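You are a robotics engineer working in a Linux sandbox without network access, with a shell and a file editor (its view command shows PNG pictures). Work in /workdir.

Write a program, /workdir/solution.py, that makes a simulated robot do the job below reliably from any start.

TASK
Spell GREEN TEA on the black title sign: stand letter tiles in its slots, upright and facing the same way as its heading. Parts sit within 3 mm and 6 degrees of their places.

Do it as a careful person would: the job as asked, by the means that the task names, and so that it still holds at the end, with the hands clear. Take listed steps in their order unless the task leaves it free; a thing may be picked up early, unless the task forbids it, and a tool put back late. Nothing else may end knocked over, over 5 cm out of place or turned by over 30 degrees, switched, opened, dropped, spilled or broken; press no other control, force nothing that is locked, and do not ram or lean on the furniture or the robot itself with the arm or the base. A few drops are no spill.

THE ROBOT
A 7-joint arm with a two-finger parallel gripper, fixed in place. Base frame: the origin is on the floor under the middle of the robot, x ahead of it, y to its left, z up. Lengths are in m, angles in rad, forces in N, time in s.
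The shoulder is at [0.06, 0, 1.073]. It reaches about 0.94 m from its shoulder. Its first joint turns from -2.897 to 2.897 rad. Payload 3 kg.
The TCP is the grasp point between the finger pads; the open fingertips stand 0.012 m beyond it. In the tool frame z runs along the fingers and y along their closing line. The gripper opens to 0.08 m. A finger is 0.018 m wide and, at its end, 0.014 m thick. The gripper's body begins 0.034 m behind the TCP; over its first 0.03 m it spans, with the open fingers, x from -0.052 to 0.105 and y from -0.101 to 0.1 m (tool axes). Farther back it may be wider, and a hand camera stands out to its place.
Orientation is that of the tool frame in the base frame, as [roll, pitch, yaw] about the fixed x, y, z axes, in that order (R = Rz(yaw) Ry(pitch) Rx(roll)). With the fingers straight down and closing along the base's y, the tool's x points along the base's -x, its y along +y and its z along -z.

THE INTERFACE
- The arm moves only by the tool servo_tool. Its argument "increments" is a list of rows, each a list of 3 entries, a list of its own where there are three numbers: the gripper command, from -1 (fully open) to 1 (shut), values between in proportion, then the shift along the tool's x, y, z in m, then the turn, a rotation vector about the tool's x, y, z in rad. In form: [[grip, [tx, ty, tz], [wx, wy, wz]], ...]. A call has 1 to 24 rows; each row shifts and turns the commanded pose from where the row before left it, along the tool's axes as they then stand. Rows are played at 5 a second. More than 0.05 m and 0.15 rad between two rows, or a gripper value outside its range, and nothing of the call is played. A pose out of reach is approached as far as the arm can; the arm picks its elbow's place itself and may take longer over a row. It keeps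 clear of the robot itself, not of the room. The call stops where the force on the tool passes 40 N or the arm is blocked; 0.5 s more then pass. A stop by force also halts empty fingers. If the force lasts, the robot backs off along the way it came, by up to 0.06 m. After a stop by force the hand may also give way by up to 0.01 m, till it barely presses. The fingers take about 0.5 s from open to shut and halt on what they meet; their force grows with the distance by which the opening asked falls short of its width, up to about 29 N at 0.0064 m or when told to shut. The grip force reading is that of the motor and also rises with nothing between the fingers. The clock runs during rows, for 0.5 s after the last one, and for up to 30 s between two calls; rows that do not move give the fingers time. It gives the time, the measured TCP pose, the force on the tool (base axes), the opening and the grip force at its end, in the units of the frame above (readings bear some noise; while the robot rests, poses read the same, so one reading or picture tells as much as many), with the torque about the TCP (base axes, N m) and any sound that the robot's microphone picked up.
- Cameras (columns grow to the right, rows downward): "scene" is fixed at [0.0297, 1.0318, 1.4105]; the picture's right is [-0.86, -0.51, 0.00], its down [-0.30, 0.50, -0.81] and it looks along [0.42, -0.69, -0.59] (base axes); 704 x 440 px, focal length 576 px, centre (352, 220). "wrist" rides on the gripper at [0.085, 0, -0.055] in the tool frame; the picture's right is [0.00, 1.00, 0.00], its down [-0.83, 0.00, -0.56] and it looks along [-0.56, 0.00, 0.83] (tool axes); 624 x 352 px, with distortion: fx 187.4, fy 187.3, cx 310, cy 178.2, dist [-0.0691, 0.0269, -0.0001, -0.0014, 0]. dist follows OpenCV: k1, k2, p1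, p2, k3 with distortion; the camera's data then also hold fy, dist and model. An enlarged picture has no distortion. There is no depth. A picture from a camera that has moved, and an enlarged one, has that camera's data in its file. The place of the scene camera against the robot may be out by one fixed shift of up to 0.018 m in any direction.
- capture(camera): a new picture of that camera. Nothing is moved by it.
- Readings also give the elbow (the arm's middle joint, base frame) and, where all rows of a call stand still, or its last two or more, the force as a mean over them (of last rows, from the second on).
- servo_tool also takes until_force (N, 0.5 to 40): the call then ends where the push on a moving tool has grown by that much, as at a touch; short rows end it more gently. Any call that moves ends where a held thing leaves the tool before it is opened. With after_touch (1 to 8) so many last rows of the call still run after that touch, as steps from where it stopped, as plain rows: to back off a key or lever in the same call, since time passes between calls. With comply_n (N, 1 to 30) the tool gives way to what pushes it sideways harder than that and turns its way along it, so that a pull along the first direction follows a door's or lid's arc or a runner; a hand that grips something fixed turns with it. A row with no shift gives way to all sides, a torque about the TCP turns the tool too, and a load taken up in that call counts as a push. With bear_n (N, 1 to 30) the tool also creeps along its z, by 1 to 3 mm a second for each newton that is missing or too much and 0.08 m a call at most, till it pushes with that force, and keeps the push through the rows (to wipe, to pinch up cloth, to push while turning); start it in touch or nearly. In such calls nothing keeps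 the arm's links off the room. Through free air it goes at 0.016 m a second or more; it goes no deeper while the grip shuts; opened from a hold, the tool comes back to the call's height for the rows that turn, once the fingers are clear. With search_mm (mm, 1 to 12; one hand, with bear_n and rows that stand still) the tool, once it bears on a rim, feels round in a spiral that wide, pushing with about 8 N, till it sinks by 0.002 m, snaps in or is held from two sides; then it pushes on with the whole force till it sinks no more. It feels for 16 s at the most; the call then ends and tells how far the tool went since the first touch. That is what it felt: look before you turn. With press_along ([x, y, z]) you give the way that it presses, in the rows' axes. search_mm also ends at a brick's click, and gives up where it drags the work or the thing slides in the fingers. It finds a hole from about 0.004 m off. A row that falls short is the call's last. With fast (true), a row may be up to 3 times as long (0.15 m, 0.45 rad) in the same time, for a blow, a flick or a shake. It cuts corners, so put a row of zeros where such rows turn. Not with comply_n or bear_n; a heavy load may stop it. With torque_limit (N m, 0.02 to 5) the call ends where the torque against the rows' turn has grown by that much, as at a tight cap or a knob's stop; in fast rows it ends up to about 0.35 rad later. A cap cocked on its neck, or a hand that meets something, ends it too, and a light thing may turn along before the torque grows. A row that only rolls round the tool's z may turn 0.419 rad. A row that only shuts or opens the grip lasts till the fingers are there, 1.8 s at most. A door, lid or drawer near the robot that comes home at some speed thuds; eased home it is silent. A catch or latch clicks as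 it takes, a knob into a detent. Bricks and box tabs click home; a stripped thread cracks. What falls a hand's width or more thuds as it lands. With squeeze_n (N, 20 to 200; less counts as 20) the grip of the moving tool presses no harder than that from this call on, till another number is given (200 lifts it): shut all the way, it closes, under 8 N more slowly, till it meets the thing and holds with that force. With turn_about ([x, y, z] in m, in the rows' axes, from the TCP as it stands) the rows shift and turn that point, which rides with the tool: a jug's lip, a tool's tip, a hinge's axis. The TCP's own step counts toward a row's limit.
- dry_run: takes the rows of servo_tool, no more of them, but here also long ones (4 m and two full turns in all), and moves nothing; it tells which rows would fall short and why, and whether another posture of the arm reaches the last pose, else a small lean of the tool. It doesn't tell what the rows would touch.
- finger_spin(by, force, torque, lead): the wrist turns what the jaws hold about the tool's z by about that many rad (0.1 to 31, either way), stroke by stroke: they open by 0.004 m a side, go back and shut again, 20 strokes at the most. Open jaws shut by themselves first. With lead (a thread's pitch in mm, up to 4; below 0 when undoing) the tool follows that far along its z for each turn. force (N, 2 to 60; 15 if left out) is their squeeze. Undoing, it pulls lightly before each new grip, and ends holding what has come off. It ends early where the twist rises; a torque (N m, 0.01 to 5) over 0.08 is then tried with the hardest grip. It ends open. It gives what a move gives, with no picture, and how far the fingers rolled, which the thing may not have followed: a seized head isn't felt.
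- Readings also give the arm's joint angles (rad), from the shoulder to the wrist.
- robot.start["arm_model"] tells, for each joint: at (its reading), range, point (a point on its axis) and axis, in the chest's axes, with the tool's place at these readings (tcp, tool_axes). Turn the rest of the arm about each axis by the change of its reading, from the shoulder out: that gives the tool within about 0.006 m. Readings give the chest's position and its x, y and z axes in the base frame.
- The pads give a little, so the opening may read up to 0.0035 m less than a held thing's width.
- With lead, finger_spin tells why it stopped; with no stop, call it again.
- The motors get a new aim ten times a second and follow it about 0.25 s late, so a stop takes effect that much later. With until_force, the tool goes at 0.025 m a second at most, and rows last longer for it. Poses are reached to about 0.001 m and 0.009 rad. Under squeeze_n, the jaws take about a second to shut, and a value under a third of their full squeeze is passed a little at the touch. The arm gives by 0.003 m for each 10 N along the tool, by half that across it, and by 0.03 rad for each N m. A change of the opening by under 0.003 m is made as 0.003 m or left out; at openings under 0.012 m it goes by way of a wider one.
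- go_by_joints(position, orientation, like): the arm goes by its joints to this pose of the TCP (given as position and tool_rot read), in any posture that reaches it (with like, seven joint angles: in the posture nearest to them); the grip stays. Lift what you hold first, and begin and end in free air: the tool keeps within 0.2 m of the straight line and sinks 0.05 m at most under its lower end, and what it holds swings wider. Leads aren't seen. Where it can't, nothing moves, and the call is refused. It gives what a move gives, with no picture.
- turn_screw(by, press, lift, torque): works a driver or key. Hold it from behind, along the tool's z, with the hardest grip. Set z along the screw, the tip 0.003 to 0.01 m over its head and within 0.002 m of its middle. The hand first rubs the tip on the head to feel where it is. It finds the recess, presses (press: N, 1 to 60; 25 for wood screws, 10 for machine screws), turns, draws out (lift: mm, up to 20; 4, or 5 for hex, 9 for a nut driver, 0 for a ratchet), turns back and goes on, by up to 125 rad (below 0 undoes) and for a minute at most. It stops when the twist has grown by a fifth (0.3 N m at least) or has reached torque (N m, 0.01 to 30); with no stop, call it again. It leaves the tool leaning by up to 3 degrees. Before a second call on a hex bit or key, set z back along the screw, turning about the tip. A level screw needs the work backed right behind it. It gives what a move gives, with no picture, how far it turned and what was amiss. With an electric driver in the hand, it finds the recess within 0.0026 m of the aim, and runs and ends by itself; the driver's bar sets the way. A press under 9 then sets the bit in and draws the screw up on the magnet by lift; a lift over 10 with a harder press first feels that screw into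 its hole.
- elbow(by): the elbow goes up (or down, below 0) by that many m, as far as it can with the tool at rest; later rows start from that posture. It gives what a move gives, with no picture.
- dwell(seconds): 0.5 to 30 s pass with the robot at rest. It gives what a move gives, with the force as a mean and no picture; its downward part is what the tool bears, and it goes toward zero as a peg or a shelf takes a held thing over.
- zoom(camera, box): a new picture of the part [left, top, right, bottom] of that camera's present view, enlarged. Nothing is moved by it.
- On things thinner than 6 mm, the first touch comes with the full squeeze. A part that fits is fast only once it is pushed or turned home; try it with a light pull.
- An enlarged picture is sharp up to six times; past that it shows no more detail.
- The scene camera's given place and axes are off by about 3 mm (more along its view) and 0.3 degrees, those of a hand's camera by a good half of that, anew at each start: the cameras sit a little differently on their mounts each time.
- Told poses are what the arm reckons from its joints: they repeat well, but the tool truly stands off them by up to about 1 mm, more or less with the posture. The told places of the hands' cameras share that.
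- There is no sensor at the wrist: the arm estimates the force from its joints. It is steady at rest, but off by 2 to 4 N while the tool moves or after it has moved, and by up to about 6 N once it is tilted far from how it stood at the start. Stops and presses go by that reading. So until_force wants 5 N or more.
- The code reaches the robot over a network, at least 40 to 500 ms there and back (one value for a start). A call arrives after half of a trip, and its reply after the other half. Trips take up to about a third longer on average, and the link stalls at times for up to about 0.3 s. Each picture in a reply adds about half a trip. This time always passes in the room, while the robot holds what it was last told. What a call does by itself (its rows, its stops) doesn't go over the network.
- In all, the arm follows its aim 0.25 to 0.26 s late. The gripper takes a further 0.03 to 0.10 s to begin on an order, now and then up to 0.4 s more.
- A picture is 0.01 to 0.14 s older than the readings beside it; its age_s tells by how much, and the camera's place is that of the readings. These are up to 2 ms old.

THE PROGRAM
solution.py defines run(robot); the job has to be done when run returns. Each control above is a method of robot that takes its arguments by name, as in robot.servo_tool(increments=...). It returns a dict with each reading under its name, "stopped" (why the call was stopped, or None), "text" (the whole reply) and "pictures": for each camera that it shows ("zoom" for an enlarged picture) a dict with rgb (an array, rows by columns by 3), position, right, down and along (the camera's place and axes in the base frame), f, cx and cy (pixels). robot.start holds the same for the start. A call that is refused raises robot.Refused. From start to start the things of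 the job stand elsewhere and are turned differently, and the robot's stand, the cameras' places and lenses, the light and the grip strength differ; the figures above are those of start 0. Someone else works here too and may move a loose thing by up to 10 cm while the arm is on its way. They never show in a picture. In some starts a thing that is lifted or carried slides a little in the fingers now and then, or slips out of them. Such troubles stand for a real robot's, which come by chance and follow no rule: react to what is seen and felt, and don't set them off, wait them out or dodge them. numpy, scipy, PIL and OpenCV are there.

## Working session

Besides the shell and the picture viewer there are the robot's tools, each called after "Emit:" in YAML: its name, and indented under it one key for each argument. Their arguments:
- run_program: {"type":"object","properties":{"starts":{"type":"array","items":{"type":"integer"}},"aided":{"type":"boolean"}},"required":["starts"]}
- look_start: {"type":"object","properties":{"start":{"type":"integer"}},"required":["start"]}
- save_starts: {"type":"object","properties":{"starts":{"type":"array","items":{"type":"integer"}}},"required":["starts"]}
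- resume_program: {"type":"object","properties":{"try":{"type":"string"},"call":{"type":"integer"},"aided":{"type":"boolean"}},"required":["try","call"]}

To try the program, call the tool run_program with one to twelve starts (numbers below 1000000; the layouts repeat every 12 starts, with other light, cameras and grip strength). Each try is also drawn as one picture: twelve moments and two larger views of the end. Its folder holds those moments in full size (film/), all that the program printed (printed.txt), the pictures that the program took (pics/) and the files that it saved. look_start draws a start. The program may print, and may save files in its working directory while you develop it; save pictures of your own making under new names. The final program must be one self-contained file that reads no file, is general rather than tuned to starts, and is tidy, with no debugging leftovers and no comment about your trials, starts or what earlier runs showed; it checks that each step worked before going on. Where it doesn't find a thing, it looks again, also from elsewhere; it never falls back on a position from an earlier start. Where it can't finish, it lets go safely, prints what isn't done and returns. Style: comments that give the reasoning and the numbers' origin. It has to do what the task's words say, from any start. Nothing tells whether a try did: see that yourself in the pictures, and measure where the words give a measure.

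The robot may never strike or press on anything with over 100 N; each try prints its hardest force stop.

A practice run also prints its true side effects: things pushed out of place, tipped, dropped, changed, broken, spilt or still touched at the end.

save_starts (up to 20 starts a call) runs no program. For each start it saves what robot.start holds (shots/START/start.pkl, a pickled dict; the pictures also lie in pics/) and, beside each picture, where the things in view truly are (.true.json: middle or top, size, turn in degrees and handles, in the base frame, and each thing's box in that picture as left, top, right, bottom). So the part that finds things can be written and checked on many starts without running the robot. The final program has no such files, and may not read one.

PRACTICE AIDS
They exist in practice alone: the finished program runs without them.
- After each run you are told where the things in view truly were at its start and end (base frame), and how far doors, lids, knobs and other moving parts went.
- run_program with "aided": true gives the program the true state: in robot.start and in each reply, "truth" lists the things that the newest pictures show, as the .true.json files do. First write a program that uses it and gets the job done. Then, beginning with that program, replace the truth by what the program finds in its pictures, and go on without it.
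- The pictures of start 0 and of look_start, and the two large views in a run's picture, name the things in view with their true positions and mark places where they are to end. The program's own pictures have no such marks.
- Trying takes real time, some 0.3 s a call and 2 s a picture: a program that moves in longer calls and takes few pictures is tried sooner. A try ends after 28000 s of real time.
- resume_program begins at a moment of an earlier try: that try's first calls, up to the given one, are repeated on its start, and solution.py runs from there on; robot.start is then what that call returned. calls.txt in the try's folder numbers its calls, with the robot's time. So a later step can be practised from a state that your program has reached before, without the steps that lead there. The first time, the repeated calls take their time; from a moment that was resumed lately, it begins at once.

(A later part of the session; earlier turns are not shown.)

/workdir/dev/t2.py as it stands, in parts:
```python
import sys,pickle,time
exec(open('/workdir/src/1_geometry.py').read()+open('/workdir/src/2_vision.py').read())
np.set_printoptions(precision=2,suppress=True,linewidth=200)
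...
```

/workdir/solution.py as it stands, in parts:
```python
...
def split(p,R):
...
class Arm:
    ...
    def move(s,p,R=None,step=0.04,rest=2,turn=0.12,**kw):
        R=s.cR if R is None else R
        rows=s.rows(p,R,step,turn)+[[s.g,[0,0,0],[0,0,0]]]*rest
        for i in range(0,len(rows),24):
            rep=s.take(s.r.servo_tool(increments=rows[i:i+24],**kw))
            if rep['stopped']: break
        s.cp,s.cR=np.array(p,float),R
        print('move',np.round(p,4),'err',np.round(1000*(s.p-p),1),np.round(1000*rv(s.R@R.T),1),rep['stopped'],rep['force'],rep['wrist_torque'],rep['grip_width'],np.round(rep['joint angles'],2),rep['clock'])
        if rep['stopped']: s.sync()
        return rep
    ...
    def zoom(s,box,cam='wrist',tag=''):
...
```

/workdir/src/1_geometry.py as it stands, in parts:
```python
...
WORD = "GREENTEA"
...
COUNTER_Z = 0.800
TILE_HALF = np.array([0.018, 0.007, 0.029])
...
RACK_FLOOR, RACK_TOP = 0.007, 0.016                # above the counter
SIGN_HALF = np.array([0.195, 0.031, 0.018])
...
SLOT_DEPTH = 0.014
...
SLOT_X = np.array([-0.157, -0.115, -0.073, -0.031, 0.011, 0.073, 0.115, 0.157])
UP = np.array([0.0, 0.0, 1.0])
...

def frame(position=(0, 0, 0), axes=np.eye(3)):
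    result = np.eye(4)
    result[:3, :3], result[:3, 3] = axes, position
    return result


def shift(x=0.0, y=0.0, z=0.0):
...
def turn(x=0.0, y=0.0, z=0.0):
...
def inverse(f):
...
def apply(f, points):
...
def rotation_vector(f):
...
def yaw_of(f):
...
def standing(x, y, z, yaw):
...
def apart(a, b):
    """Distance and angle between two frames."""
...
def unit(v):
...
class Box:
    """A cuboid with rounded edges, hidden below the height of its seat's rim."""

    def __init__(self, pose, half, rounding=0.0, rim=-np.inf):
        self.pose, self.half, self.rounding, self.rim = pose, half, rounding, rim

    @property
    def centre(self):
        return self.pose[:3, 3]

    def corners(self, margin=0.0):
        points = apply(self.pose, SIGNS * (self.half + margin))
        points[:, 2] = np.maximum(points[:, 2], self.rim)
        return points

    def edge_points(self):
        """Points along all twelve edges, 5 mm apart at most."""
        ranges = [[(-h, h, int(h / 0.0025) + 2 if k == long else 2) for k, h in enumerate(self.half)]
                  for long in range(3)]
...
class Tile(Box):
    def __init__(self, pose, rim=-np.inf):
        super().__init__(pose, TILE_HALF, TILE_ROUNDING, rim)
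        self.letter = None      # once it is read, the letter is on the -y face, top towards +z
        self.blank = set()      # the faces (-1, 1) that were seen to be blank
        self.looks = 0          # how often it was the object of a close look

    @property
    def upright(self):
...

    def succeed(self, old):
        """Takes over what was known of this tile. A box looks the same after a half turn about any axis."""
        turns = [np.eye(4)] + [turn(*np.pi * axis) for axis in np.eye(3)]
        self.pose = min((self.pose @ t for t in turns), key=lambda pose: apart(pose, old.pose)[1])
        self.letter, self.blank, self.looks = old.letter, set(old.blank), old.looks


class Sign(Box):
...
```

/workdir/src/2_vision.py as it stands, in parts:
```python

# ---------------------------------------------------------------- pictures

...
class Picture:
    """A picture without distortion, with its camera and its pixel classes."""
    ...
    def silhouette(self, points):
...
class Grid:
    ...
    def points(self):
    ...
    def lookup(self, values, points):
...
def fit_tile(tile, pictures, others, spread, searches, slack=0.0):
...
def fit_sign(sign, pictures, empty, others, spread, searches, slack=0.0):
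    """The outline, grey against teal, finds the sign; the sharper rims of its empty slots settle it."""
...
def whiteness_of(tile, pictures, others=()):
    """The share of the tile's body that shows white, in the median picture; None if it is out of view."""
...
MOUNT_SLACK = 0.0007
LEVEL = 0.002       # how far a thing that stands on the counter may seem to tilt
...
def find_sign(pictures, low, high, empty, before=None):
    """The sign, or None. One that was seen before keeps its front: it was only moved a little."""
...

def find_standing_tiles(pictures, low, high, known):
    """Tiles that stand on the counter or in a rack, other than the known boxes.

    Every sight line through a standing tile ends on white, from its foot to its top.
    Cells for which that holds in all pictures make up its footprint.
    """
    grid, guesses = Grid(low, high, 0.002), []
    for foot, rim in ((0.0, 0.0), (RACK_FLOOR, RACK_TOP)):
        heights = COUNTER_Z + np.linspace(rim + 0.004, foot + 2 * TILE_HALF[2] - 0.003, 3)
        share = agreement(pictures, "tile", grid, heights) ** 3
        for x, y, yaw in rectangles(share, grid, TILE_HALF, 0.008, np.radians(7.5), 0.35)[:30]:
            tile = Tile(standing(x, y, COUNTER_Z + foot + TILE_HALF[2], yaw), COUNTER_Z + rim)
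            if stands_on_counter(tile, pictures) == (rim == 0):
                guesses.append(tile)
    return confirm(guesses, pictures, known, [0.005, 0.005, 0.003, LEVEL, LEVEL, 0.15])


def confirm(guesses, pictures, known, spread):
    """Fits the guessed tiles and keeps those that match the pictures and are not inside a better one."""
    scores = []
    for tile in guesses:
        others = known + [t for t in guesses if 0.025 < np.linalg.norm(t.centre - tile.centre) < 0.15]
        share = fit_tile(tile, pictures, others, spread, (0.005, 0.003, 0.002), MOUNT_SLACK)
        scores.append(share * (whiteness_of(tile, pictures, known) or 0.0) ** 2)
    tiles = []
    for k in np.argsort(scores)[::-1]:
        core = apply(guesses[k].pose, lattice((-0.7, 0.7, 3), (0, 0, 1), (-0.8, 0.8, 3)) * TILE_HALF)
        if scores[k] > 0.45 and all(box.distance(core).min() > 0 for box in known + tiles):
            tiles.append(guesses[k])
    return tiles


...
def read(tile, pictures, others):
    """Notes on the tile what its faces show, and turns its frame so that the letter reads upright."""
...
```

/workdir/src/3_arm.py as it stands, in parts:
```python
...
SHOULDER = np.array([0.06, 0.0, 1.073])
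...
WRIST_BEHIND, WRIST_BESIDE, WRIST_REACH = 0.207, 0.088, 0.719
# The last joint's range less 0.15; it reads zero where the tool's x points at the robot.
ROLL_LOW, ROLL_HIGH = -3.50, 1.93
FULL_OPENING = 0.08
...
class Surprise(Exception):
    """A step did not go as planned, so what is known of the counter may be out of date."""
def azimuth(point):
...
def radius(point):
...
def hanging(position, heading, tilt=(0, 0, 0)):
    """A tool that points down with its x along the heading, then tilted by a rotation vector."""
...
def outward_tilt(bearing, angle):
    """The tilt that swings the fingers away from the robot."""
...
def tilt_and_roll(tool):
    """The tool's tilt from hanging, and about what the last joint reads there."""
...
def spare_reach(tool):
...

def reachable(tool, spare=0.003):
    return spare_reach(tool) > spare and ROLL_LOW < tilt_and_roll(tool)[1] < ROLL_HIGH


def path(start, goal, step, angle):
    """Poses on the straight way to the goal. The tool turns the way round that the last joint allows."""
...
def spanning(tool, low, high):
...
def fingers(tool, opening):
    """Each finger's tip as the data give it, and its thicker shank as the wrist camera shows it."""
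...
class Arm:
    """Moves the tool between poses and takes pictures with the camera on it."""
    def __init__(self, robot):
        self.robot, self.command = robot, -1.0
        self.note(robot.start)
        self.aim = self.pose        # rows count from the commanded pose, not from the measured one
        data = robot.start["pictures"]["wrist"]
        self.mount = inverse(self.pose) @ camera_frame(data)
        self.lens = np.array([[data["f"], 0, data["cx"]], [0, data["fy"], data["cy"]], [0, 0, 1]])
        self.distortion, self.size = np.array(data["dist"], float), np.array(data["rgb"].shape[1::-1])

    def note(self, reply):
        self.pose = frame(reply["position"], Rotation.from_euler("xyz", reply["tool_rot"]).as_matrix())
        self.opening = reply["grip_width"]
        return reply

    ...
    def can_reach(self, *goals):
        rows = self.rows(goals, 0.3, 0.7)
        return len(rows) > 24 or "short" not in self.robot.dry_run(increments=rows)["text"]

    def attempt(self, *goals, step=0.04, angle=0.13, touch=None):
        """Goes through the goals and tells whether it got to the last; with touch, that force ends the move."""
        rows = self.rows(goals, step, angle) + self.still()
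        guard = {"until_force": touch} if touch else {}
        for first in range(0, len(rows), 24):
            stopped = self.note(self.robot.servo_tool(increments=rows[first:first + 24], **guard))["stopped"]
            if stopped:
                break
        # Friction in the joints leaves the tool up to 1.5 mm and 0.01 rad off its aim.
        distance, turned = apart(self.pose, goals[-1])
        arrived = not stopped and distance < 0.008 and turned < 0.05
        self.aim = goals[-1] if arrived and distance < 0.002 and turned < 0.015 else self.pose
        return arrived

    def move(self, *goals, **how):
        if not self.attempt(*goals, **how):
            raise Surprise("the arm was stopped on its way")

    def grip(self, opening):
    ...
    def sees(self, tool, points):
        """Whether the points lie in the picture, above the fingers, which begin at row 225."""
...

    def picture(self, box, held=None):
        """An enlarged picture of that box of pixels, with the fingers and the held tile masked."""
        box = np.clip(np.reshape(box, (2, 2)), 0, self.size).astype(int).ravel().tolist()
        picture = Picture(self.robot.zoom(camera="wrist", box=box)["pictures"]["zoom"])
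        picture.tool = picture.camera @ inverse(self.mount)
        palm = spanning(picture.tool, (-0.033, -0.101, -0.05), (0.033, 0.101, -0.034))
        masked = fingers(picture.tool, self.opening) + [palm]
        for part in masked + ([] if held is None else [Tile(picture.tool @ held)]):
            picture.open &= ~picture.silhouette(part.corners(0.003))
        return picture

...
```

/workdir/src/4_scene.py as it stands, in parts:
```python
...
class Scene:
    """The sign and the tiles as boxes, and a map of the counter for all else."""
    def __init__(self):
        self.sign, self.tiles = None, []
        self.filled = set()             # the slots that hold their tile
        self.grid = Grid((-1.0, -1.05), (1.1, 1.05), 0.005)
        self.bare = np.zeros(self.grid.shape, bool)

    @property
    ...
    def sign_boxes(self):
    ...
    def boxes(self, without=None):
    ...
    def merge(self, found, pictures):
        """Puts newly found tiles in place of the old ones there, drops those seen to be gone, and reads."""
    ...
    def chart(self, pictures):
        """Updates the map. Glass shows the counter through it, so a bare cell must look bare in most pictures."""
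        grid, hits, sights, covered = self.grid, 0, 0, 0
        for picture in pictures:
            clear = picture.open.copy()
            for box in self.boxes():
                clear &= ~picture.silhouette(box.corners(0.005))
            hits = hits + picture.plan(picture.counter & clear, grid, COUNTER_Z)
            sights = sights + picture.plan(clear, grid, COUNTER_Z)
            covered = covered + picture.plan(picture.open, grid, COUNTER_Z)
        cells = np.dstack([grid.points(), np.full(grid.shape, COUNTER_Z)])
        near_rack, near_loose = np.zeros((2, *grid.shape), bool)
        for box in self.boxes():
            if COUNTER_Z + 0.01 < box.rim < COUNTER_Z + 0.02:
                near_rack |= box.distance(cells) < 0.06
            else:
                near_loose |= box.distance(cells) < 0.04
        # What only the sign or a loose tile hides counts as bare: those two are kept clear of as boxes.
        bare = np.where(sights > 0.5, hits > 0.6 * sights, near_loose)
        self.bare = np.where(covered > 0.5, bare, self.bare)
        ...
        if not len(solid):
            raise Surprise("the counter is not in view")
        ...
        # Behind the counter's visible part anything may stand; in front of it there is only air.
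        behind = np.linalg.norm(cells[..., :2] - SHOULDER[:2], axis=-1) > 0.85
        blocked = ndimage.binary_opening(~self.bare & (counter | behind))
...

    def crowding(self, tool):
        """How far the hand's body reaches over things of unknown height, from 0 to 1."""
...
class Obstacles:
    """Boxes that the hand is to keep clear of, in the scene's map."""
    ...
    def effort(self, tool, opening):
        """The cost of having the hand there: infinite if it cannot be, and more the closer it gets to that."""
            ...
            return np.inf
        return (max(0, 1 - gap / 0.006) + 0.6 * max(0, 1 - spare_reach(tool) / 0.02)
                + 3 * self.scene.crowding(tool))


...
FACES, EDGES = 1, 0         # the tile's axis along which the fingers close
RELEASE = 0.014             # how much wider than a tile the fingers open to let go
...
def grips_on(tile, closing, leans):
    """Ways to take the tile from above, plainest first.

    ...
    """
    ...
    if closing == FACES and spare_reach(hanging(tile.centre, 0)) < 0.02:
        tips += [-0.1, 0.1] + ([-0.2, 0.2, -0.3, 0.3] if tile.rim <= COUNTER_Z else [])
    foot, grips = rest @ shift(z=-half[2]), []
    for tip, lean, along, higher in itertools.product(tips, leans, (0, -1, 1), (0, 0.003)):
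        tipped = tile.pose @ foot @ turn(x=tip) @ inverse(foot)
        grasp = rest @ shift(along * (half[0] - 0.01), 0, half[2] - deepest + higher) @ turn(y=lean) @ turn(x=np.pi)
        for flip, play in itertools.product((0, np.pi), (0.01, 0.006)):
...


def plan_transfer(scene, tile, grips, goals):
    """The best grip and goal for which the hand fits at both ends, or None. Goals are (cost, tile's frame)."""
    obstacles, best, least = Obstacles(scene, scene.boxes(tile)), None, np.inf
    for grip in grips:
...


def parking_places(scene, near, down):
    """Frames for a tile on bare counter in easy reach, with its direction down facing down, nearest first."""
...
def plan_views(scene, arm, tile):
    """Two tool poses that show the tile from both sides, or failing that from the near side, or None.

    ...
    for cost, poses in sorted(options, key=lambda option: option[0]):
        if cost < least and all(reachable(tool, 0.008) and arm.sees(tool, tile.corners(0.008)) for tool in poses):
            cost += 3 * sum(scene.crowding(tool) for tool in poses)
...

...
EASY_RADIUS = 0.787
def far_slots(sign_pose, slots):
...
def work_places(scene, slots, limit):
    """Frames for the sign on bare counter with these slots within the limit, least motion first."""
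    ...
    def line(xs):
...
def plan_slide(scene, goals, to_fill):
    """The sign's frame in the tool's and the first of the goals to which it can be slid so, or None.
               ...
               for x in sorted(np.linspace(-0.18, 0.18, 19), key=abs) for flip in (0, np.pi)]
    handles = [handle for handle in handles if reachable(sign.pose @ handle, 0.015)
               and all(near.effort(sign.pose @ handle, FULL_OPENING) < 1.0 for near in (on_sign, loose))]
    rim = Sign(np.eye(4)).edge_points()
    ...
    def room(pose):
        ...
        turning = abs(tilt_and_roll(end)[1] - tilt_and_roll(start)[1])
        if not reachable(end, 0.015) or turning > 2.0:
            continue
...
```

```bash
cd /workdir && python - <<'E'
s=open('src/1_geometry.py').read()
s=s.replace('''        self.looks = 0          # how often it was the object of a close look
''','''        self.looks = 0          # how often it was the object of a close look
        self.drawn = False      # whether its rack has been drawn nearer
''')
s=s.replace('''        self.letter, self.blank, self.looks = old.letter, set(old.blank), old.looks
''','''        self.letter, self.blank, self.looks, self.drawn = old.letter, set(old.blank), old.looks, old.drawn
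''')
s=s.replace('''    def succeed(self, old):''','''    @property
    def racked(self):
        return self.rim == COUNTER_Z + RACK_TOP

    def succeed(self, old):''')
s=s.replace("def __init__(self, pose, rim=-np.inf):\n        super().__init__(pose, TILE_HALF","def __init__(self, pose, rim=COUNTER_Z):\n        super().__init__(pose, TILE_HALF")
open('src/1_geometry.py','w').write(s)

s=open('src/3_arm.py').read()
s=s.replace('''# The last joint's range less 0.15; it reads zero where the tool's x points at the robot.
ROLL_LOW, ROLL_HIGH = -3.50, 1.93''','''# The last joint's range; it reads zero where the tool's x points at the robot.
ROLL_LOW, ROLL_HIGH = -3.648, 2.077''')
s=s.replace('''def reachable(tool, spare=0.003):
    return spare_reach(tool) > spare and ROLL_LOW < tilt_and_roll(tool)[1] < ROLL_HIGH
''','''def spare_roll(tool):
    roll = tilt_and_roll(tool)[1]
    return min(roll - ROLL_LOW, ROLL_HIGH - roll)


def reachable(tool, spare=0.003):
    """Swinging the elbow aside adds a little to the last joint's range, but not at full stretch."""
    reach = spare_reach(tool)
    return reach > spare and spare_roll(tool) > (-0.1 if reach > 0.04 else 0.1)


def within_reach(tool):
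    """The pose, drawn towards the robot if it is near the end of the arm's reach."""
    inward = frame(0.005 * unit((SHOULDER - tool[:3, 3]) * (1, 1, 0)))
    while spare_reach(tool) < 0.008 and radius(tool[:3, 3]) > 0.3:
        tool = inward @ tool
    return tool
''')
s=s.replace('''        self.robot, self.command = robot, -1.0
''','''        self.robot, self.command = robot, -1.0
        self.held = None            # the frame, in the tool's, of the tile that it holds
''')
s=s.replace('''        self.aim = goals[-1] if arrived and distance < 0.002 and turned < 0.015 else self.pose
        return arrived
''','''        self.aim = goals[-1] if arrived and distance < 0.002 and turned < 0.015 else self.pose
        if self.held is not None and self.opening < TILE_HALF[1]:
            self.held = None
            raise Surprise("the tile slipped out of the fingers")
        return arrived
''')
a=s.index("    def picture(self, box, held=None):")
s=s[:a]+'''    def picture(self, box):
        """An enlarged picture of that box of pixels, with the hand and what it holds masked."""
        box = np.clip(np.reshape(box, (2, 2)), 0, self.size).astype(int).ravel().tolist()
        picture = Picture(self.robot.zoom(camera="wrist", box=box)["pictures"]["zoom"])
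        tool = self.tool_in(picture)
        masked = fingers(tool, self.opening) + [spanning(tool, (-0.033, -0.101, -0.05), (0.033, 0.101, -0.034))]
        for part in masked + ([] if self.held is None else [Tile(tool @ self.held)]):
            picture.open &= ~picture.silhouette(part.corners(0.003))
        return picture

    def picture_of(self, points):
        pixels = self.pixels(self.pose, points)
        return self.picture([pixels.min(0), pixels.max(0)])

    def tool_in(self, picture):
        return picture.camera @ inverse(self.mount)
'''
open('src/3_arm.py','w').write(s)

s=open('src/4_scene.py').read()
s=s.replace("if COUNTER_Z + 0.01 < box.rim < COUNTER_Z + 0.02:","if isinstance(box, Tile) and box.racked:")
s=s.replace('''        return (max(0, 1 - gap / 0.006) + 0.6 * max(0, 1 - spare_reach(tool) / 0.02)
                + 3 * self.scene.crowding(tool))''','''        return (max(0, 1 - gap / 0.006) + 0.6 * max(0, 1 - spare_reach(tool) / 0.02)
                + 0.3 * max(0, 1 - spare_roll(tool) / 0.2) + 3 * self.scene.crowding(tool))''')
s=s.replace("if tile.rim <= COUNTER_Z else [])","if tile.rim == COUNTER_Z else [])")
s=s.replace("itertools.product(tips, leans, (0, -1, 1), (0, 0.003))","itertools.product(tips, leans, (0, -1, 1, -1.7, 1.7), (0, 0.003))")
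s=s.replace("grasp = rest @ shift(along * (half[0] - 0.01), 0, half[2] - deepest + higher) @ turn(y=lean) @ turn(x=np.pi)",
"""aside = np.sign(along) * min(abs(along) * (half[0] - 0.01), half[0] - 0.004)
        grasp = rest @ shift(aside, 0, half[2] - deepest + higher) @ turn(y=lean) @ turn(x=np.pi)""")
s=s.replace('''def plan_transfer(scene, tile, grips, goals):
    """The best grip and goal for which the hand fits at both ends, or None. Goals are (cost, tile's frame)."""
    obstacles, best, least = Obstacles(scene, scene.boxes(tile)), None, np.inf''','''def plan_transfer(scene, tile, grips, goals, least=np.inf):
    """The best grip and goal, costing under least, for which the hand fits at both ends, or None.

    Each goal is a cost and a frame for the tile; grips and goals come cheapest first.
    """
    obstacles, best = Obstacles(scene, scene.boxes(tile)), None''')
s=s.replace('''        if cost < least and all(reachable(tool, 0.008) and arm.sees(tool, tile.corners(0.008)) for tool in poses):''',
'''        if cost < least and all(spare_reach(tool) > 0.008 and spare_roll(tool) > 0.2
                                and arm.sees(tool, tile.corners(0.008)) for tool in poses):''')
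s=s.replace("        if not reachable(end, 0.015) or turning > 2.0:","        if spare_reach(end) < 0.015 or spare_roll(end) < 0.2 or turning > 2.0:")
s=s.replace("    handles = [handle for handle in handles if reachable(sign.pose @ handle, 0.015)\n               and all(near.effort(sign.pose @ handle, FULL_OPENING) < 1.0 for near in (on_sign, loose))]",
"    handles = [handle for handle in handles if spare_roll(sign.pose @ handle) > 0.2\n               and all(near.effort(sign.pose @ handle, FULL_OPENING) < 1.0 for near in (on_sign, loose))]")
s+='''

DRAW = 0.038        # a rack may be drawn this far and still count as in its place, which is within 0.05


def rack_mates(scene, tile):
    """The tiles in the same rack: its rows are 0.076 apart and 0.094 long."""
    return [other for other in scene.tiles if other.racked and apart(other.pose, tile.pose)[0] < 0.135]


def plan_draw(scene, tile):
    """A shift that brings the tile's rack nearer, and the loose tiles in its way; None if there is no room."""
    rack = np.min([mate.distance(scene.cells) for mate in rack_mates(scene, tile)], axis=0) < 0.1
    parts = ndimage.label(rack & (scene.room == 0))[0]
    rack = parts == max(1, scene.grid.lookup(parts, tile.centre))
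    plans = []
    for swerve in (0.0, -0.3, 0.3, -0.6, 0.6):
        bearing = azimuth(tile.centre) + np.pi + swerve
        way = DRAW * np.array([np.cos(bearing), np.sin(bearing), 0])
        swept = np.vstack([scene.cells[rack] + share * way for share in (0.5, 1.0)])
        free = scene.grid.lookup(rack | (scene.room > 0), swept) & (scene.grid.lookup(scene.inset, swept) > 0)
        if free.mean() > 0.98 and scene.sign.distance(swept).min() > 0.002:
            plans.append((way, [t for t in scene.tiles if not t.racked and t.distance(swept).min() < 0.006]))
    return min(plans, key=lambda plan: len(plan[1]), default=None)
'''
s=s.replace('''        self.bare = np.zeros(self.grid.shape, bool)
''','''        self.cells = np.dstack([self.grid.points(), np.full(self.grid.shape, COUNTER_Z + RACK_FLOOR)])
        self.bare = np.zeros(self.grid.shape, bool)
''')
s=s.replace('''        cells = np.dstack([grid.points(), np.full(grid.shape, COUNTER_Z)])
''','').replace("box.distance(cells)","box.distance(self.cells)").replace("np.linalg.norm(cells[..., :2]","np.linalg.norm(self.cells[..., :2]")
open('src/4_scene.py','w').write(s)
E
cat > src/5_job.py <<'E'


# ---------------------------------------------------------------- the job

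TRAVEL_Z = 0.95                 # of the TCP: a held tile's foot then passes 0.02 m over the seated ones
WIDE = (110, 0, 510, 225)       # the part of the wrist picture above the fingers
TOUCH = 9.0                     # safely over the 2 to 6 N by which the force reading is off
LEANS = 0.09 * np.arange(-6, 7)


class Job:
    def __init__(self, robot):
        self.robot, self.arm, self.scene = robot, Arm(robot), Scene()
        self.home = None        # where the sign belongs, while it is slid nearer
        self.carried = None     # the tile last taken
        self.surveys = 0

    # ------------------------------------------------ moving

    def travel(self, goal):
        """Up, across and down. A tilted hand hangs lower at one corner, so it goes higher."""
        ends = (self.arm.aim, goal)
        height = TRAVEL_Z + 0.12 * min(0.6, max(np.linalg.norm(tilt_and_roll(tool)[0]) for tool in ends))
        raised = [within_reach(shift(z=height - tool[2, 3]) @ tool) if tool[2, 3] < height else tool for tool in ends]
        self.arm.move(*raised, goal)

    def close_on(self, tool, opening, width):
        """Lowers the open fingers round a thing and shuts them; what they then hold must be that wide."""
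        arm = self.arm
        above = within_reach(shift(z=0.035) @ tool)
        if not arm.can_reach(within_reach(shift(z=0.1) @ tool), above, tool):
            raise Surprise("the grip is out of reach")
        arm.grip(opening)
        self.travel(above)
        if not arm.attempt(tool, step=0.005, touch=TOUCH):
            arm.move(above)
            raise Surprise("the fingers met something on their way down")
        arm.grip(0.0)
        if abs(arm.opening - width) > 0.0035:
            arm.grip(opening)
            arm.move(above)
            raise Surprise("the fingers did not close on what they should")

    def let_go(self):
        """Opens just enough to clear the neighbours, and backs off along the fingers."""
        arm = self.arm
        arm.held = None
        arm.grip(arm.opening + RELEASE)
        arm.move(within_reach(arm.aim @ shift(z=-0.035)), step=0.015)

    # ------------------------------------------------ looking

    def scan(self, poses):
        """Wide pictures from these poses, and the corners of the part of the counter that they show."""
        pictures = []
        for pose in min(poses, poses[::-1], key=lambda order: apart(order[0], self.arm.aim)[0]):
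            self.travel(pose)
            pictures.append(self.arm.picture(WIDE))
        eyes = np.array([picture.eye[:2] for picture in pictures])
        return pictures, eyes.min(0) - 0.45, eyes.max(0) + 0.45

    def take_stock(self, pictures, low, high):
        scene = self.scene
        scene.merge(find_standing_tiles(pictures, low, high, scene.sign_boxes()), pictures)
        scene.chart(pictures)

    def locate_sign(self, pictures, low, high):
        """Finds the sign anew, and takes the slots off the list whose tiles are no longer in them."""
        scene = self.scene
        sign = find_sign(pictures, low, high, scene.empty, scene.sign)
        if sign is None:
            raise Surprise("the sign is not to be seen")
        scene.sign = sign
        for slot in list(scene.filled):
            whiteness = whiteness_of(scene.seated(slot), pictures)
            if whiteness is not None and whiteness < 0.6:
                scene.filled.remove(slot)

    def survey(self):
        """Looks over the counter from an arc along its front, from other places each time."""
        grid, scene_picture = self.scene.grid, Picture(self.robot.start["pictures"]["scene"])
        counter = ndimage.binary_opening(scene_picture.plan(scene_picture.counter, grid, COUNTER_Z) > 0.5, iterations=4)
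        x, y = (grid.points()[counter] - SHOULDER[:2]).T
        near = np.hypot(x, y) < 0.9
        first, last = np.percentile(np.arctan2(y, x)[near], (1, 99)) if near.any() else (-1.5, 1.5)
        edge = np.hypot(x, y).min(initial=0.6)
        wider, farther = ((0.1, 0.09), (0.25, 0.14), (0.4, 0.03))[self.surveys % 3]
        self.surveys += 1
        distance = np.clip(edge + farther, 0.45, 0.7)
        bearings = np.linspace(first - wider, last + wider, int((last - first + 2 * wider) * distance / 0.16) + 2)
        # From 0.32 m up and tilted a little, the camera sees from right below itself to 0.45 m beyond.
        stations = [hanging((SHOULDER[0] + distance * np.cos(b), distance * np.sin(b), COUNTER_Z + 0.32),
                            b + np.pi, outward_tilt(b, 0.1)) for b in bearings]
        view = self.scan(stations)
        self.locate_sign(*view)
        self.take_stock(*view)

    def look_around(self, point):
        """Wide pictures of the counter about this point, from three places on its near side."""
        poses = []
        for swing in (-0.2, 0.0, 0.2):
            bearing, distance = azimuth(point) + swing, min(radius(point) - 0.06, 0.74)
            position = (SHOULDER[0] + distance * np.cos(bearing), distance * np.sin(bearing), COUNTER_Z + 0.27)
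            poses.append(hanging(position, bearing + np.pi - 2 * swing))
        return self.scan(poses)

    def inspect(self, tile):
        """Measures and reads the tile from close by, and gives it as it is known then."""
        scene, arm = self.scene, self.arm
        tile.looks += 1
        poses = plan_views(scene, arm, tile)
        if poses is None:
            raise Surprise("a tile cannot be looked at from close by")
        pictures = []
        for pose in poses:
            self.travel(pose)
            pictures.append(arm.picture_of(tile.corners(0.018)))
        others = [box for box in scene.boxes(tile) if box.distance(tile.centre) > 0.015]
        found = find_standing_tiles(pictures, tile.centre[:2] - 0.05, tile.centre[:2] + 0.05, scene.sign_boxes(), others)
        seen = min(found, key=lambda other: apart(other.pose, tile.pose)[0], default=None)
        if seen is None or apart(seen.pose, tile.pose)[0] > 0.02:
            raise Surprise("a tile is not where it was")
        seen.succeed(tile)
        scene.tiles[scene.tiles.index(tile)] = seen
        read(seen, pictures, scene.boxes(seen))
        return seen

    def measure_sign(self, tool, x):
        """Measures the sign about x from two places beside this pose of the tool."""
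        scene, arm = self.scene, self.arm
        poses = [frame(aside * scene.sign.pose[:3, 1]) @ tool for aside in (0.045, -0.045, 0.09, -0.09)]
        poses = [pose for pose in poses if spare_reach(pose) > 0.005][:2]
        if len(poses) < 2:
            raise Surprise("the sign cannot be looked at from close by")
        stretch = Box(scene.sign.pose @ shift(x), np.array([0.075, 0.045, 0.018]))
        pictures = []
        for pose in sorted(poses, key=lambda pose: apart(pose, arm.aim)[0]):
            self.travel(pose)
            pictures.append(arm.picture_of(stretch.corners()))
        sign, others = Sign(scene.sign.pose), scene.boxes(scene.sign)
        spread = [0.01, 0.01, 0.005, LEVEL, LEVEL, 0.05]
        fit_sign(sign, pictures, [], others, spread, (0.012, 0.006), MOUNT_SLACK)
        share = fit_sign(sign, pictures, scene.empty, others, spread, (0.008, 0.004, 0.002, 0.001, 0.001))
        if share < 0.6 or apart(sign.pose, scene.sign.pose)[0] > 0.02:
            raise Surprise("the sign is not where it was")
        scene.sign = sign

    def measure_held(self):
        """Measures how the tile sits in the fingers. It can shift along the pads and turn about their closing line."""
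        arm = self.arm
        picture = arm.picture_of(Tile(arm.pose @ arm.held).corners(0.008))
        picture.open[:] = True
        tool = arm.tool_in(picture)
        others = self.scene.tiles + [self.scene.seated(slot) for slot in self.scene.filled] + fingers(tool, arm.opening)
        spread = np.concatenate([[0.005] * 3, np.where(np.abs(arm.held[1, :3]) > 0.9, 0.2, 0.005)])
        for slid in (0.0, -0.2, 0.2, -0.5, 0.5):
            tile = Tile(tool @ turn(y=slid) @ arm.held, -np.inf)
            if fit_tile(tile, [picture], others, spread, (0.007, 0.004, 0.002, 0.001, 0.0005)) > 0.7:
                arm.held = inverse(tool) @ tile.pose
                return
        raise Surprise("the tile in the fingers cannot be made out")

    # ------------------------------------------------ tiles

    def take(self, tile, grip):
        arm = self.arm
        self.close_on(grip.tool, grip.opening, grip.width)
        # A tipped tile leaves its slot along its own length.
        taken = grip.tool @ grip.held
        out = frame(0.015 * (taken[:3, 2] if tile.upright else UP))
        arm.held, self.carried = grip.held, tile
        self.scene.tiles.remove(tile)
        if not arm.attempt(out @ arm.aim, step=0.005, touch=2 * TOUCH):
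            self.let_go()
            raise Surprise("the tile did not come free")

    def set_down(self, goal):
        """Stands the held tile on the counter in this frame."""
        arm, tile = self.arm, self.carried
        self.travel(within_reach(shift(z=0.1) @ goal @ inverse(arm.held)))
        self.measure_held()
        tool = goal @ inverse(arm.held)
        self.travel(shift(z=0.01) @ tool)
        # Camera and arm place the foot to 3 mm, so it is sent that far into the counter and stopped by the touch.
        arm.attempt(shift(z=-0.003) @ tool, step=0.002, touch=6.0)
        if arm.pose[2, 3] > tool[2, 3] + 0.005:
            raise Surprise("the tile met something above the counter")
        self.let_go()
        tile.pose, tile.rim, tile.looks = goal, COUNTER_Z, 0
        self.scene.tiles.append(tile)

    def put_aside(self):
        """Sets the held tile down on bare counter, as nearly upright as the grip allows."""
        arm, scene = self.arm, self.scene
        obstacles, pose = Obstacles(scene, scene.boxes()), arm.pose @ arm.held
        ways = np.vstack([np.eye(3), -np.eye(3)])
        for down in sorted(ways, key=lambda way: (way[2] >= 0, pose[2, :3] @ way)):
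            for _, goal in parking_places(scene, pose[:3, 3], down):
                if obstacles.effort(goal @ inverse(arm.held), arm.opening + RELEASE) < 1.0:
                    return self.set_down(goal)
        raise Surprise("there is no place to put the tile down")

    def lower_into(self, slot, nudge):
        """Lowers the held tile into the slot and tells whether it went all the way."""
        arm, sign = self.arm, self.scene.sign
        seated = frame(sign.pose[:3, :2] @ nudge) @ sign.seat(slot) @ inverse(arm.held)
        foot, offset = apply(arm.held, (0, 0, -TILE_HALF[2])), np.zeros(3)
        self.travel(shift(z=SLOT_DEPTH + 0.022) @ seated)
        # The joints' friction leaves an error that stays the same while they keep turning the same way.
        # So it is read and taken out on the way down.
        for clearance in (0.012, 0.007, 0.003):
            wanted = shift(z=SLOT_DEPTH + clearance) @ seated
            arm.move(frame(offset) @ wanted, step=0.005)
            offset += apply(wanted, foot) - apply(arm.pose, foot)
        arm.attempt(frame(offset) @ shift(z=-0.001) @ seated, step=0.002, touch=TOUCH + 3)
        if arm.pose[2, 3] < seated[2, 3] + 0.003:
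            return True
        arm.move(shift(z=0.015) @ arm.aim, step=0.005)
        return False

    def seat(self, slot):
        """Stands the held tile in the slot; puts it aside for a new grip if that does not work."""
        arm, scene = self.arm, self.scene
        for nudge in ((0, 0), (0, 0), (0.0008, 0), (-0.0008, 0)):
            self.measure_sign(shift(z=0.085) @ scene.sign.seat(slot) @ inverse(arm.held), SLOT_X[slot])
            self.measure_held()
            tool = scene.sign.seat(slot) @ inverse(arm.held)
            if Obstacles(scene, scene.boxes()).effort(tool, arm.opening + RELEASE) == np.inf:
                break
            if self.lower_into(slot, nudge):
                self.let_go()
                return self.check_seated(slot)
        self.put_aside()

    def check_seated(self, slot):
        """Looks at the tile just let go, from the front if the arm reaches there."""
        scene, arm, tile = self.scene, self.arm, self.scene.seated(slot)
        above = frame(tile.centre + 0.125 * UP, arm.aim[:3, :3])
        poses = [frame(side * 0.08 * tile.pose[:3, 1]) @ above for side in (-1, 1)]
        self.travel(next((pose for pose in poses if spare_reach(pose) > 0.005), within_reach(above)))
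        pictures = [arm.picture_of(tile.corners(0.012))]
        if (whiteness_of(tile, pictures) or 0.0) < 0.9:
            raise Surprise("the tile does not stand in its slot")
        scene.filled.add(slot)

    def bring_nearer(self, tile):
        """Draws the tile's rack towards the robot by another tile in it, after moving on what stands in its way."""
        scene = self.scene
        plan, mates = plan_draw(scene, tile), rack_mates(scene, tile)
        if plan is None:
            return False
        way, in_the_way = plan
        if in_the_way:
            loose = self.inspect(in_the_way[0])
            goals = parking_places(scene, loose.centre, -UP) if (loose.letter or "?") in WORD else []
            goals = goals or [(0.0, frame(1.15 * way) @ standing(*loose.centre[:2], COUNTER_Z + TILE_HALF[2],
                                                                 yaw_of(loose.pose)))]
            return self.move_tile(loose, grips_on(loose, FACES, LEANS), goals)
        handle = self.inspect(min(mates, key=lambda mate: radius(mate.centre)))
        plan = plan_transfer(scene, handle, grips_on(handle, FACES, [0.0]), [(0.0, handle.pose)])
        if plan is None:
            return False
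        self.close_on(plan[0].tool, plan[0].opening, plan[0].width)
        self.arm.attempt(frame(way) @ self.arm.aim, step=0.003, touch=TOUCH + 3)
        drawn = frame((self.arm.pose - plan[0].tool)[:3, 3] * (1, 1, 0))
        for mate in rack_mates(scene, tile):
            mate.pose, mate.drawn = drawn @ mate.pose, True
        self.let_go()
        self.take_stock(*self.look_around(tile.centre))
        return True

    def move_tile(self, tile, grips, goals):
        plan = plan_transfer(self.scene, tile, grips, goals)
        if plan:
            self.take(tile, plan[0])
            self.set_down(plan[1])
        return plan is not None

    def work_on(self, slot):
        """Takes the next step towards filling the slot, and tells whether there was one."""
        scene = self.scene
        # Tiles that read right come first, then unread ones, then those only read from afar.
        tiles = [tile for tile in scene.tiles if tile.looks < (6 if tile.letter == WORD[slot] else
                                                               2 if tile.letter is None else 1)]
        if not tiles:
            return False
        tile = self.inspect(min(tiles, key=lambda t: (t.letter != WORD[slot], t.letter is not None, t.looks,
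                                                      radius(t.centre))))
        if tile.letter != WORD[slot]:
            return True
        grips = grips_on(tile, FACES, LEANS)
        plan = plan_transfer(scene, tile, grips, [(0.0, scene.sign.seat(slot))], 2.5)
        if plan:
            self.take(tile, plan[0])
            self.seat(slot)
            return True
        if tile.racked and not tile.drawn and spare_reach(hanging(tile.centre, 0)) < -0.01 and self.bring_nearer(tile):
            tile.looks -= 1
            return True
        grips = sorted(grips + grips_on(tile, EDGES, LEANS), key=lambda grip: grip.cost)
        return self.move_tile(tile, grips, parking_places(scene, tile.centre, -UP))

    # ------------------------------------------------ the sign

    def slide_sign(self, goals, to_fill):
        """Slides the sign to the first of the goals that it can; tells whether there was such a one."""
        scene, arm = self.scene, self.arm
        plan = plan_slide(scene, goals, to_fill)
        if plan is None:
            return False
        handle, goal = inverse(plan[0]), plan[1]
        self.measure_sign(shift(z=0.115) @ scene.sign.pose @ handle, handle[0, 3])
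        self.home = scene.sign.pose if self.home is None else self.home
        self.close_on(scene.sign.pose @ handle, FULL_OPENING, 2 * SIGN_HALF[1])
        # It slides at 3 N, so much more than that means that it has run into something.
        goal = standing(*goal[:2, 3], scene.sign.centre[2], yaw_of(goal))
        arrived = arm.attempt(goal @ handle, step=0.005, angle=0.02, touch=2 * TOUCH)
        scene.sign = Sign(arm.aim @ inverse(handle))
        self.let_go()
        if not arrived:
            raise Surprise("the sign met something while it slid")
        return True

    def slide_back(self):
        view = self.look_around(self.home[:3, 3])
        self.locate_sign(*view)
        self.take_stock(*view)
        # If something has been put in its place, it goes as far back as there is room.
        way = path(self.home @ turn(x=np.pi), self.scene.sign.pose @ turn(x=np.pi), 0.01, 0.05)
        if not self.slide_sign([self.home] + [pose @ turn(x=np.pi) for pose in way], []):
            raise Surprise("the sign cannot be slid back")
        self.home = None

    # ------------------------------------------------ the whole

    def step(self):
        """Does what is next, and tells whether anything was left to do."""
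        scene = self.scene
        far = far_slots(scene.sign.pose if self.home is None else self.home, scene.empty)
        if self.home is not None and not far:
            self.slide_back()
            return True
        if not scene.empty:
            self.locate_sign(*self.look_around(scene.sign.centre))
            return bool(scene.empty)
        if self.arm.held is None and far_slots(scene.sign.pose, far):
            # A leaning tool can make up for some of the distance, should there be no room for a longer slide.
            for limit in EASY_RADIUS + np.array([0.0, 0.03, 0.06]):
                if max(radius(scene.sign.seat(slot)[:3, 3]) for slot in far) > limit + 0.008:
                    if self.slide_sign(work_places(scene, far, limit), far):
                        return True
        # From far to near, so that the near end stays free to grip the sign by.
        for slot in sorted(far or scene.empty, key=lambda slot: -radius(scene.sign.seat(slot)[:3, 3])):
            if self.arm.held is None:
                if self.work_on(slot):
                    return True
            elif self.carried.letter == WORD[slot]:
                self.seat(slot)
                return True
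        if self.arm.held is None:
            raise Surprise("no tile for the empty slots was found or can be taken")
        self.put_aside()
        return True

    def work(self):
        surprises, sure = 0, False
        while surprises < 20:
            try:
                if not sure and self.arm.held is None:
                    self.survey()
                elif not sure:
                    self.locate_sign(*self.look_around(self.scene.sign.centre))
                sure = True
                if not self.step():
                    return
            except (Surprise, self.robot.Refused) as why:
                print(f"Looking again: {why}.")
                surprises, sure = surprises + 1, False

    def leave(self):
        """Puts down what is still held, returns the sign, and takes the hand away."""
        steps = [self.put_aside] * (self.arm.held is not None) + [self.slide_back] * (self.home is not None)
        for step in steps + [self.withdraw]:
            try:
                step()
            except (Surprise, self.robot.Refused) as why:
                print(f"Not done: {why}.")
        if self.scene.empty:
            print("Not done: no tile in", ", ".join(f"slot {slot + 1} ({WORD[slot]})" for slot in self.scene.empty))
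        else:
            print("GREEN TEA stands on the sign.")

    def withdraw(self):
        bearing = azimuth(self.arm.aim[:3, 3])
        self.travel(hanging((SHOULDER[0] + 0.45 * np.cos(bearing), 0.45 * np.sin(bearing), COUNTER_Z + 0.32),
                            bearing + np.pi))


def run(robot):
    job = Job(robot)
    job.work()
    job.leave()
E
python - <<'E'
s=open('/workdir/src/2_vision.py').read()
s=s.replace('''def find_standing_tiles(pictures, low, high, known):
    """Tiles that stand on the counter or in a rack, other than the known boxes.
''','''def find_standing_tiles(pictures, low, high, known, neighbours=()):
    """Tiles that stand on the counter or in a rack, other than the known boxes.
''')
s=s.replace("    return confirm(guesses, pictures, known, [0.005, 0.005, 0.003, LEVEL, LEVEL, 0.15])","    return confirm(guesses, pictures, known, neighbours, [0.005, 0.005, 0.003, LEVEL, LEVEL, 0.15])")
s=s.replace("def confirm(guesses, pictures, known, spread):","def confirm(guesses, pictures, known, neighbours, spread):")
s=s.replace("others = known + [t for t in guesses if 0.025","others = known + [t for t in [*guesses, *neighbours] if 0.025")
open('/workdir/src/2_vision.py','w').write(s)
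s=open('/workdir/src/5_job.py').read()
s=s.replace('''        others = [box for box in scene.boxes(tile) if box.distance(tile.centre) > 0.015]
        found = find_standing_tiles(pictures, tile.centre[:2] - 0.05, tile.centre[:2] + 0.05, scene.sign_boxes(), others)
''','''        low, high = tile.centre[:2] - 0.05, tile.centre[:2] + 0.05
        found = find_standing_tiles(pictures, low, high, scene.sign_boxes(), scene.tiles)
''')
open('/workdir/src/5_job.py','w').write(s)
E
cat > dev/tail.py <<'E'


# ================= development only
import pickle as _pk, time as _tm, traceback as _tb
_LOG=[]; _F=None; _T0=[0.0]
def _say(*a): _F.write('%6.1f '%_T0[0]+' '.join(str(x) for x in a)+'\n'); _F.flush()
def _p(f): return '(%.4f %.4f %.4f yaw %.1f tilt %.1f)'%(*f[:3,3],np.degrees(yaw_of(f)),np.degrees(np.arccos(min(1,abs(f[2,2])))))
def _d(x):
    if isinstance(x,Tile): return 'Tile[%s %s rim %.3f]'%(x.letter or x.blank or '-',_p(x.pose),x.rim)
    if isinstance(x,Grip): return 'Grip[c %.2f %s open %.3f sp %.3f roll %.2f]'%(x.cost,_p(x.tool),x.opening,spare_reach(x.tool),tilt_and_roll(x.tool)[1])
    if isinstance(x,np.ndarray) and x.shape==(4,4): return _p(x)
    if isinstance(x,(list,np.ndarray)) and len(x)>4: return '[%d]'%len(x)
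    if isinstance(x,(list,tuple)): return '['+' '.join(_d(y) for y in x)+']'
    if isinstance(x,float): return '%.4f'%x
    return 'Pic' if isinstance(x,Picture) else str(x)
class _Spy:
    def __init__(s,r): s.r=r; s.start=r.start; s.Refused=r.Refused; s.n=0; s.truth={}; _LOG.append(('start',None,r.start)); s.look(r.start)
    def look(s,rep):
        for t in rep.get('truth',[]) or []:
            old=s.truth.setdefault(t['name'],[])
            near=[o for o in old if np.linalg.norm(np.array(o[0])-t['centre'])<0.003 and abs((o[1]-t['yaw']+180)%360-180)<3]
            if not near:
                if old and t['centre'][2]<0.86: _say('      TRUTH',t['name'],t['centre'],t['yaw'],t.get('tilt'))
                old.append((t['centre'],t['yaw']))
    def __getattr__(s,name):
        def call(**kw):
            rep=getattr(s.r,name)(**kw); s.n+=1; _T0[0]=rep.get('clock',_T0[0]) or _T0[0]
            keep=dict(rep)
            if name=='zoom':
                z=dict(rep['pictures']['zoom']); z['rgb']=None; keep['pictures']={'zoom':z}
            _LOG.append((name,kw,keep)); s.look(rep)
            if name=='servo_tool': _say('      #%d'%s.n,len(kw['increments']),rep['position'],'F',rep['force'],'w',rep['grip_width'],'q',np.round(rep['joint angles'],2).tolist(),(rep['stopped'] or '')[:110])
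            elif name=='dry_run': _say('      #%d dry'%s.n,rep['text'][:200].replace('\n',' '))
            else: _say('      #%d'%s.n,name,kw)
            return rep
        return call
def _wrap(cls,name,after=None):
    fn=getattr(cls,name)
    def w(self,*a,**k):
        _say('>',name,*[_d(x) for x in a])
        _LOG.append(('mark',name,None))
        try: r=fn(self,*a,**k)
        except Surprise as e:
            _say('!',name,e); raise
        if r is not None or after: _say('<',name,_d(r) if r is not None else '',after(self) if after else '')
        return r
    setattr(cls,name,w)
for _n in 'survey look_around inspect take set_down put_aside lower_into seat check_seated bring_nearer slide_sign slide_back work_on stand_up'.split():
    if hasattr(Job,_n): _wrap(Job,_n)
_wrap(Job,'measure_sign',lambda j:_p(j.scene.sign.pose))
_wrap(Job,'locate_sign',lambda j:_p(j.scene.sign.pose)+str(j.scene.filled))
_wrap(Job,'measure_held',lambda j:'%s %s'%(np.round(1000*j.arm.held[:3,3],2),np.round(np.degrees(rotation_vector(j.arm.held@turn(*(np.pi*np.eye(3)[0 if j.arm.held[0,0]>0 else 1])))),2)))
_wrap(Job,'take_stock',lambda j:'\n'+'\n'.join('           '+_d(t) for t in j.scene.tiles))
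_fit=fit
def fit(box,pictures,edges,spread,searches,slack=0.0):
    r=_fit(box,pictures,edges,spread,searches,slack)
    if slack==0: _say('   fit',type(box).__name__,'%.2f'%r)
    return r
_run=run
def run(robot):
    global _F
    _F=open('trace.txt','w'); t=_tm.process_time()
    try: _run(_Spy(robot))
    except Exception: print(_tb.format_exc()[-1500:])
    print('clock %.0f cpu %.0f calls %d'%(_T0[0],_tm.process_time()-t,len(_LOG)))
    _pk.dump(_LOG,open('log.pkl','wb'))
E
cat > build.sh <<'E'
#!/bin/sh
cd /workdir
if [ "$1" = final ]; then cat src/[1-9]_*.py > solution.py; else cat src/[1-9]_*.py dev/tail.py > solution.py; fi
python -c "import ast;ast.parse(open('solution.py').read())" && wc -l solution.py
E
chmod +x build.sh && ./build.sh && python -m pyflakes solution.py 2>&1 | head
```

```text
1503 solution.py
python3.13: No module named pyflakes
```

Emit:
run_program:
  starts: [6]
  aided: true

```text
start 6: the program ran to its end; ended at 751 s after 537 calls; force stops 0; side effects: none; picture: runs/007_start6/film.png
truly, at the start (base frame, m): title sign middle [0.509, 0.467, 0.818], turned -34.0 degrees; letter g tile middle [0.738, 0.193, 0.836], turned -21.0 degrees; letter r tile middle [0.257, 0.673, 0.836], turned -35.0 degrees; letter e tile middle [0.214, 0.61, 0.836], turned -35.0 degrees; letter e tile middle [0.296, 0.646, 0.836], turned -35.0 degrees; letter n tile middle [0.711, 0.122, 0.836], turned -21.0 degrees; letter t tile middle [0.134, 0.62, 0.829], turned 147.0 degrees; letter e tile middle [0.65, 0.227, 0.836], turned -21.0 degrees; letter a tile middle [0.623, 0.156, 0.836], turned -21.0 degrees; letter m tile middle [0.253, 0.583, 0.836], turned -35.0 degrees; oak letter rack middle [0.236, 0.641, 0.808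], turned -35.0 degrees; letter s tile middle [0.219, 0.699, 0.836], turned -35.0 degrees; bottle cap middle [0.284, 0.798, 0.916], turned -35.0 degrees; bitters bottle middle [0.284, 0.798, 0.865], turned -35.0 degrees
truly, at the end (base frame, m): title sign middle [0.509, 0.467, 0.818], turned -34.0 degrees; letter g tile middle [0.38, 0.556, 0.851], turned -34.0 degrees; letter r tile middle [0.257, 0.673, 0.836], turned -35.0 degrees; letter e tile middle [0.605, 0.403, 0.851], turned -34.0 degrees; letter e tile middle [0.449, 0.509, 0.851], turned -34.0 degrees; letter n tile middle [0.518, 0.462, 0.851], turned -34.0 degrees; letter t tile middle [0.134, 0.62, 0.829], turned 147.0 degrees; letter e tile middle [0.483, 0.485, 0.851], turned -34.0 degrees; letter a tile middle [0.639, 0.38, 0.851], turned -34.0 degrees; letter m tile middle [0.253, 0.583, 0.836], turned -35.0 degrees; oak letter rack middle [0.236, 0.641, 0.808], turned -35.0 degrees; letter s tile middle [0.218, 0.699, 0.836], turned -35.0 degrees; bottle cap middle [0.284, 0.798, 0.916], turned -35.0 degrees
Looking again: a tile is not where it was.
Looking again: a tile is not where it was.
Looking again: a tile is not where it was.
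Looking again: a tile is not where it was.
Looking again: a tile is not where it was.
Looking again: a tile is not where it was.
Looking again: a tile is not where it was.
Looking again: no tile for the empty slots was found or can be taken.
Looking again: the arm was stopped on its way.
Looking again: no tile for the empty slots was found or can be taken.
Looking again: the arm was stopped on its way.
Looking again: the arm was stopped on its way.
Looking again: no tile for the empty slots was found or can be taken.
Looking again: the arm was stopped on its way.
Looking again: the arm was stopped on its way.
Looking again: the sign is not to be seen.
Looking again: the arm was stopped on its way.
Looking again: the arm was stopped on its way.
Looking again: no tile for the empty slots was found or can be taken.
Looking again: the arm was stopped on its way.
Not done: no tile in slot 2 (R), slot 6 (T)
clock 751 cpu 47 calls 692
```

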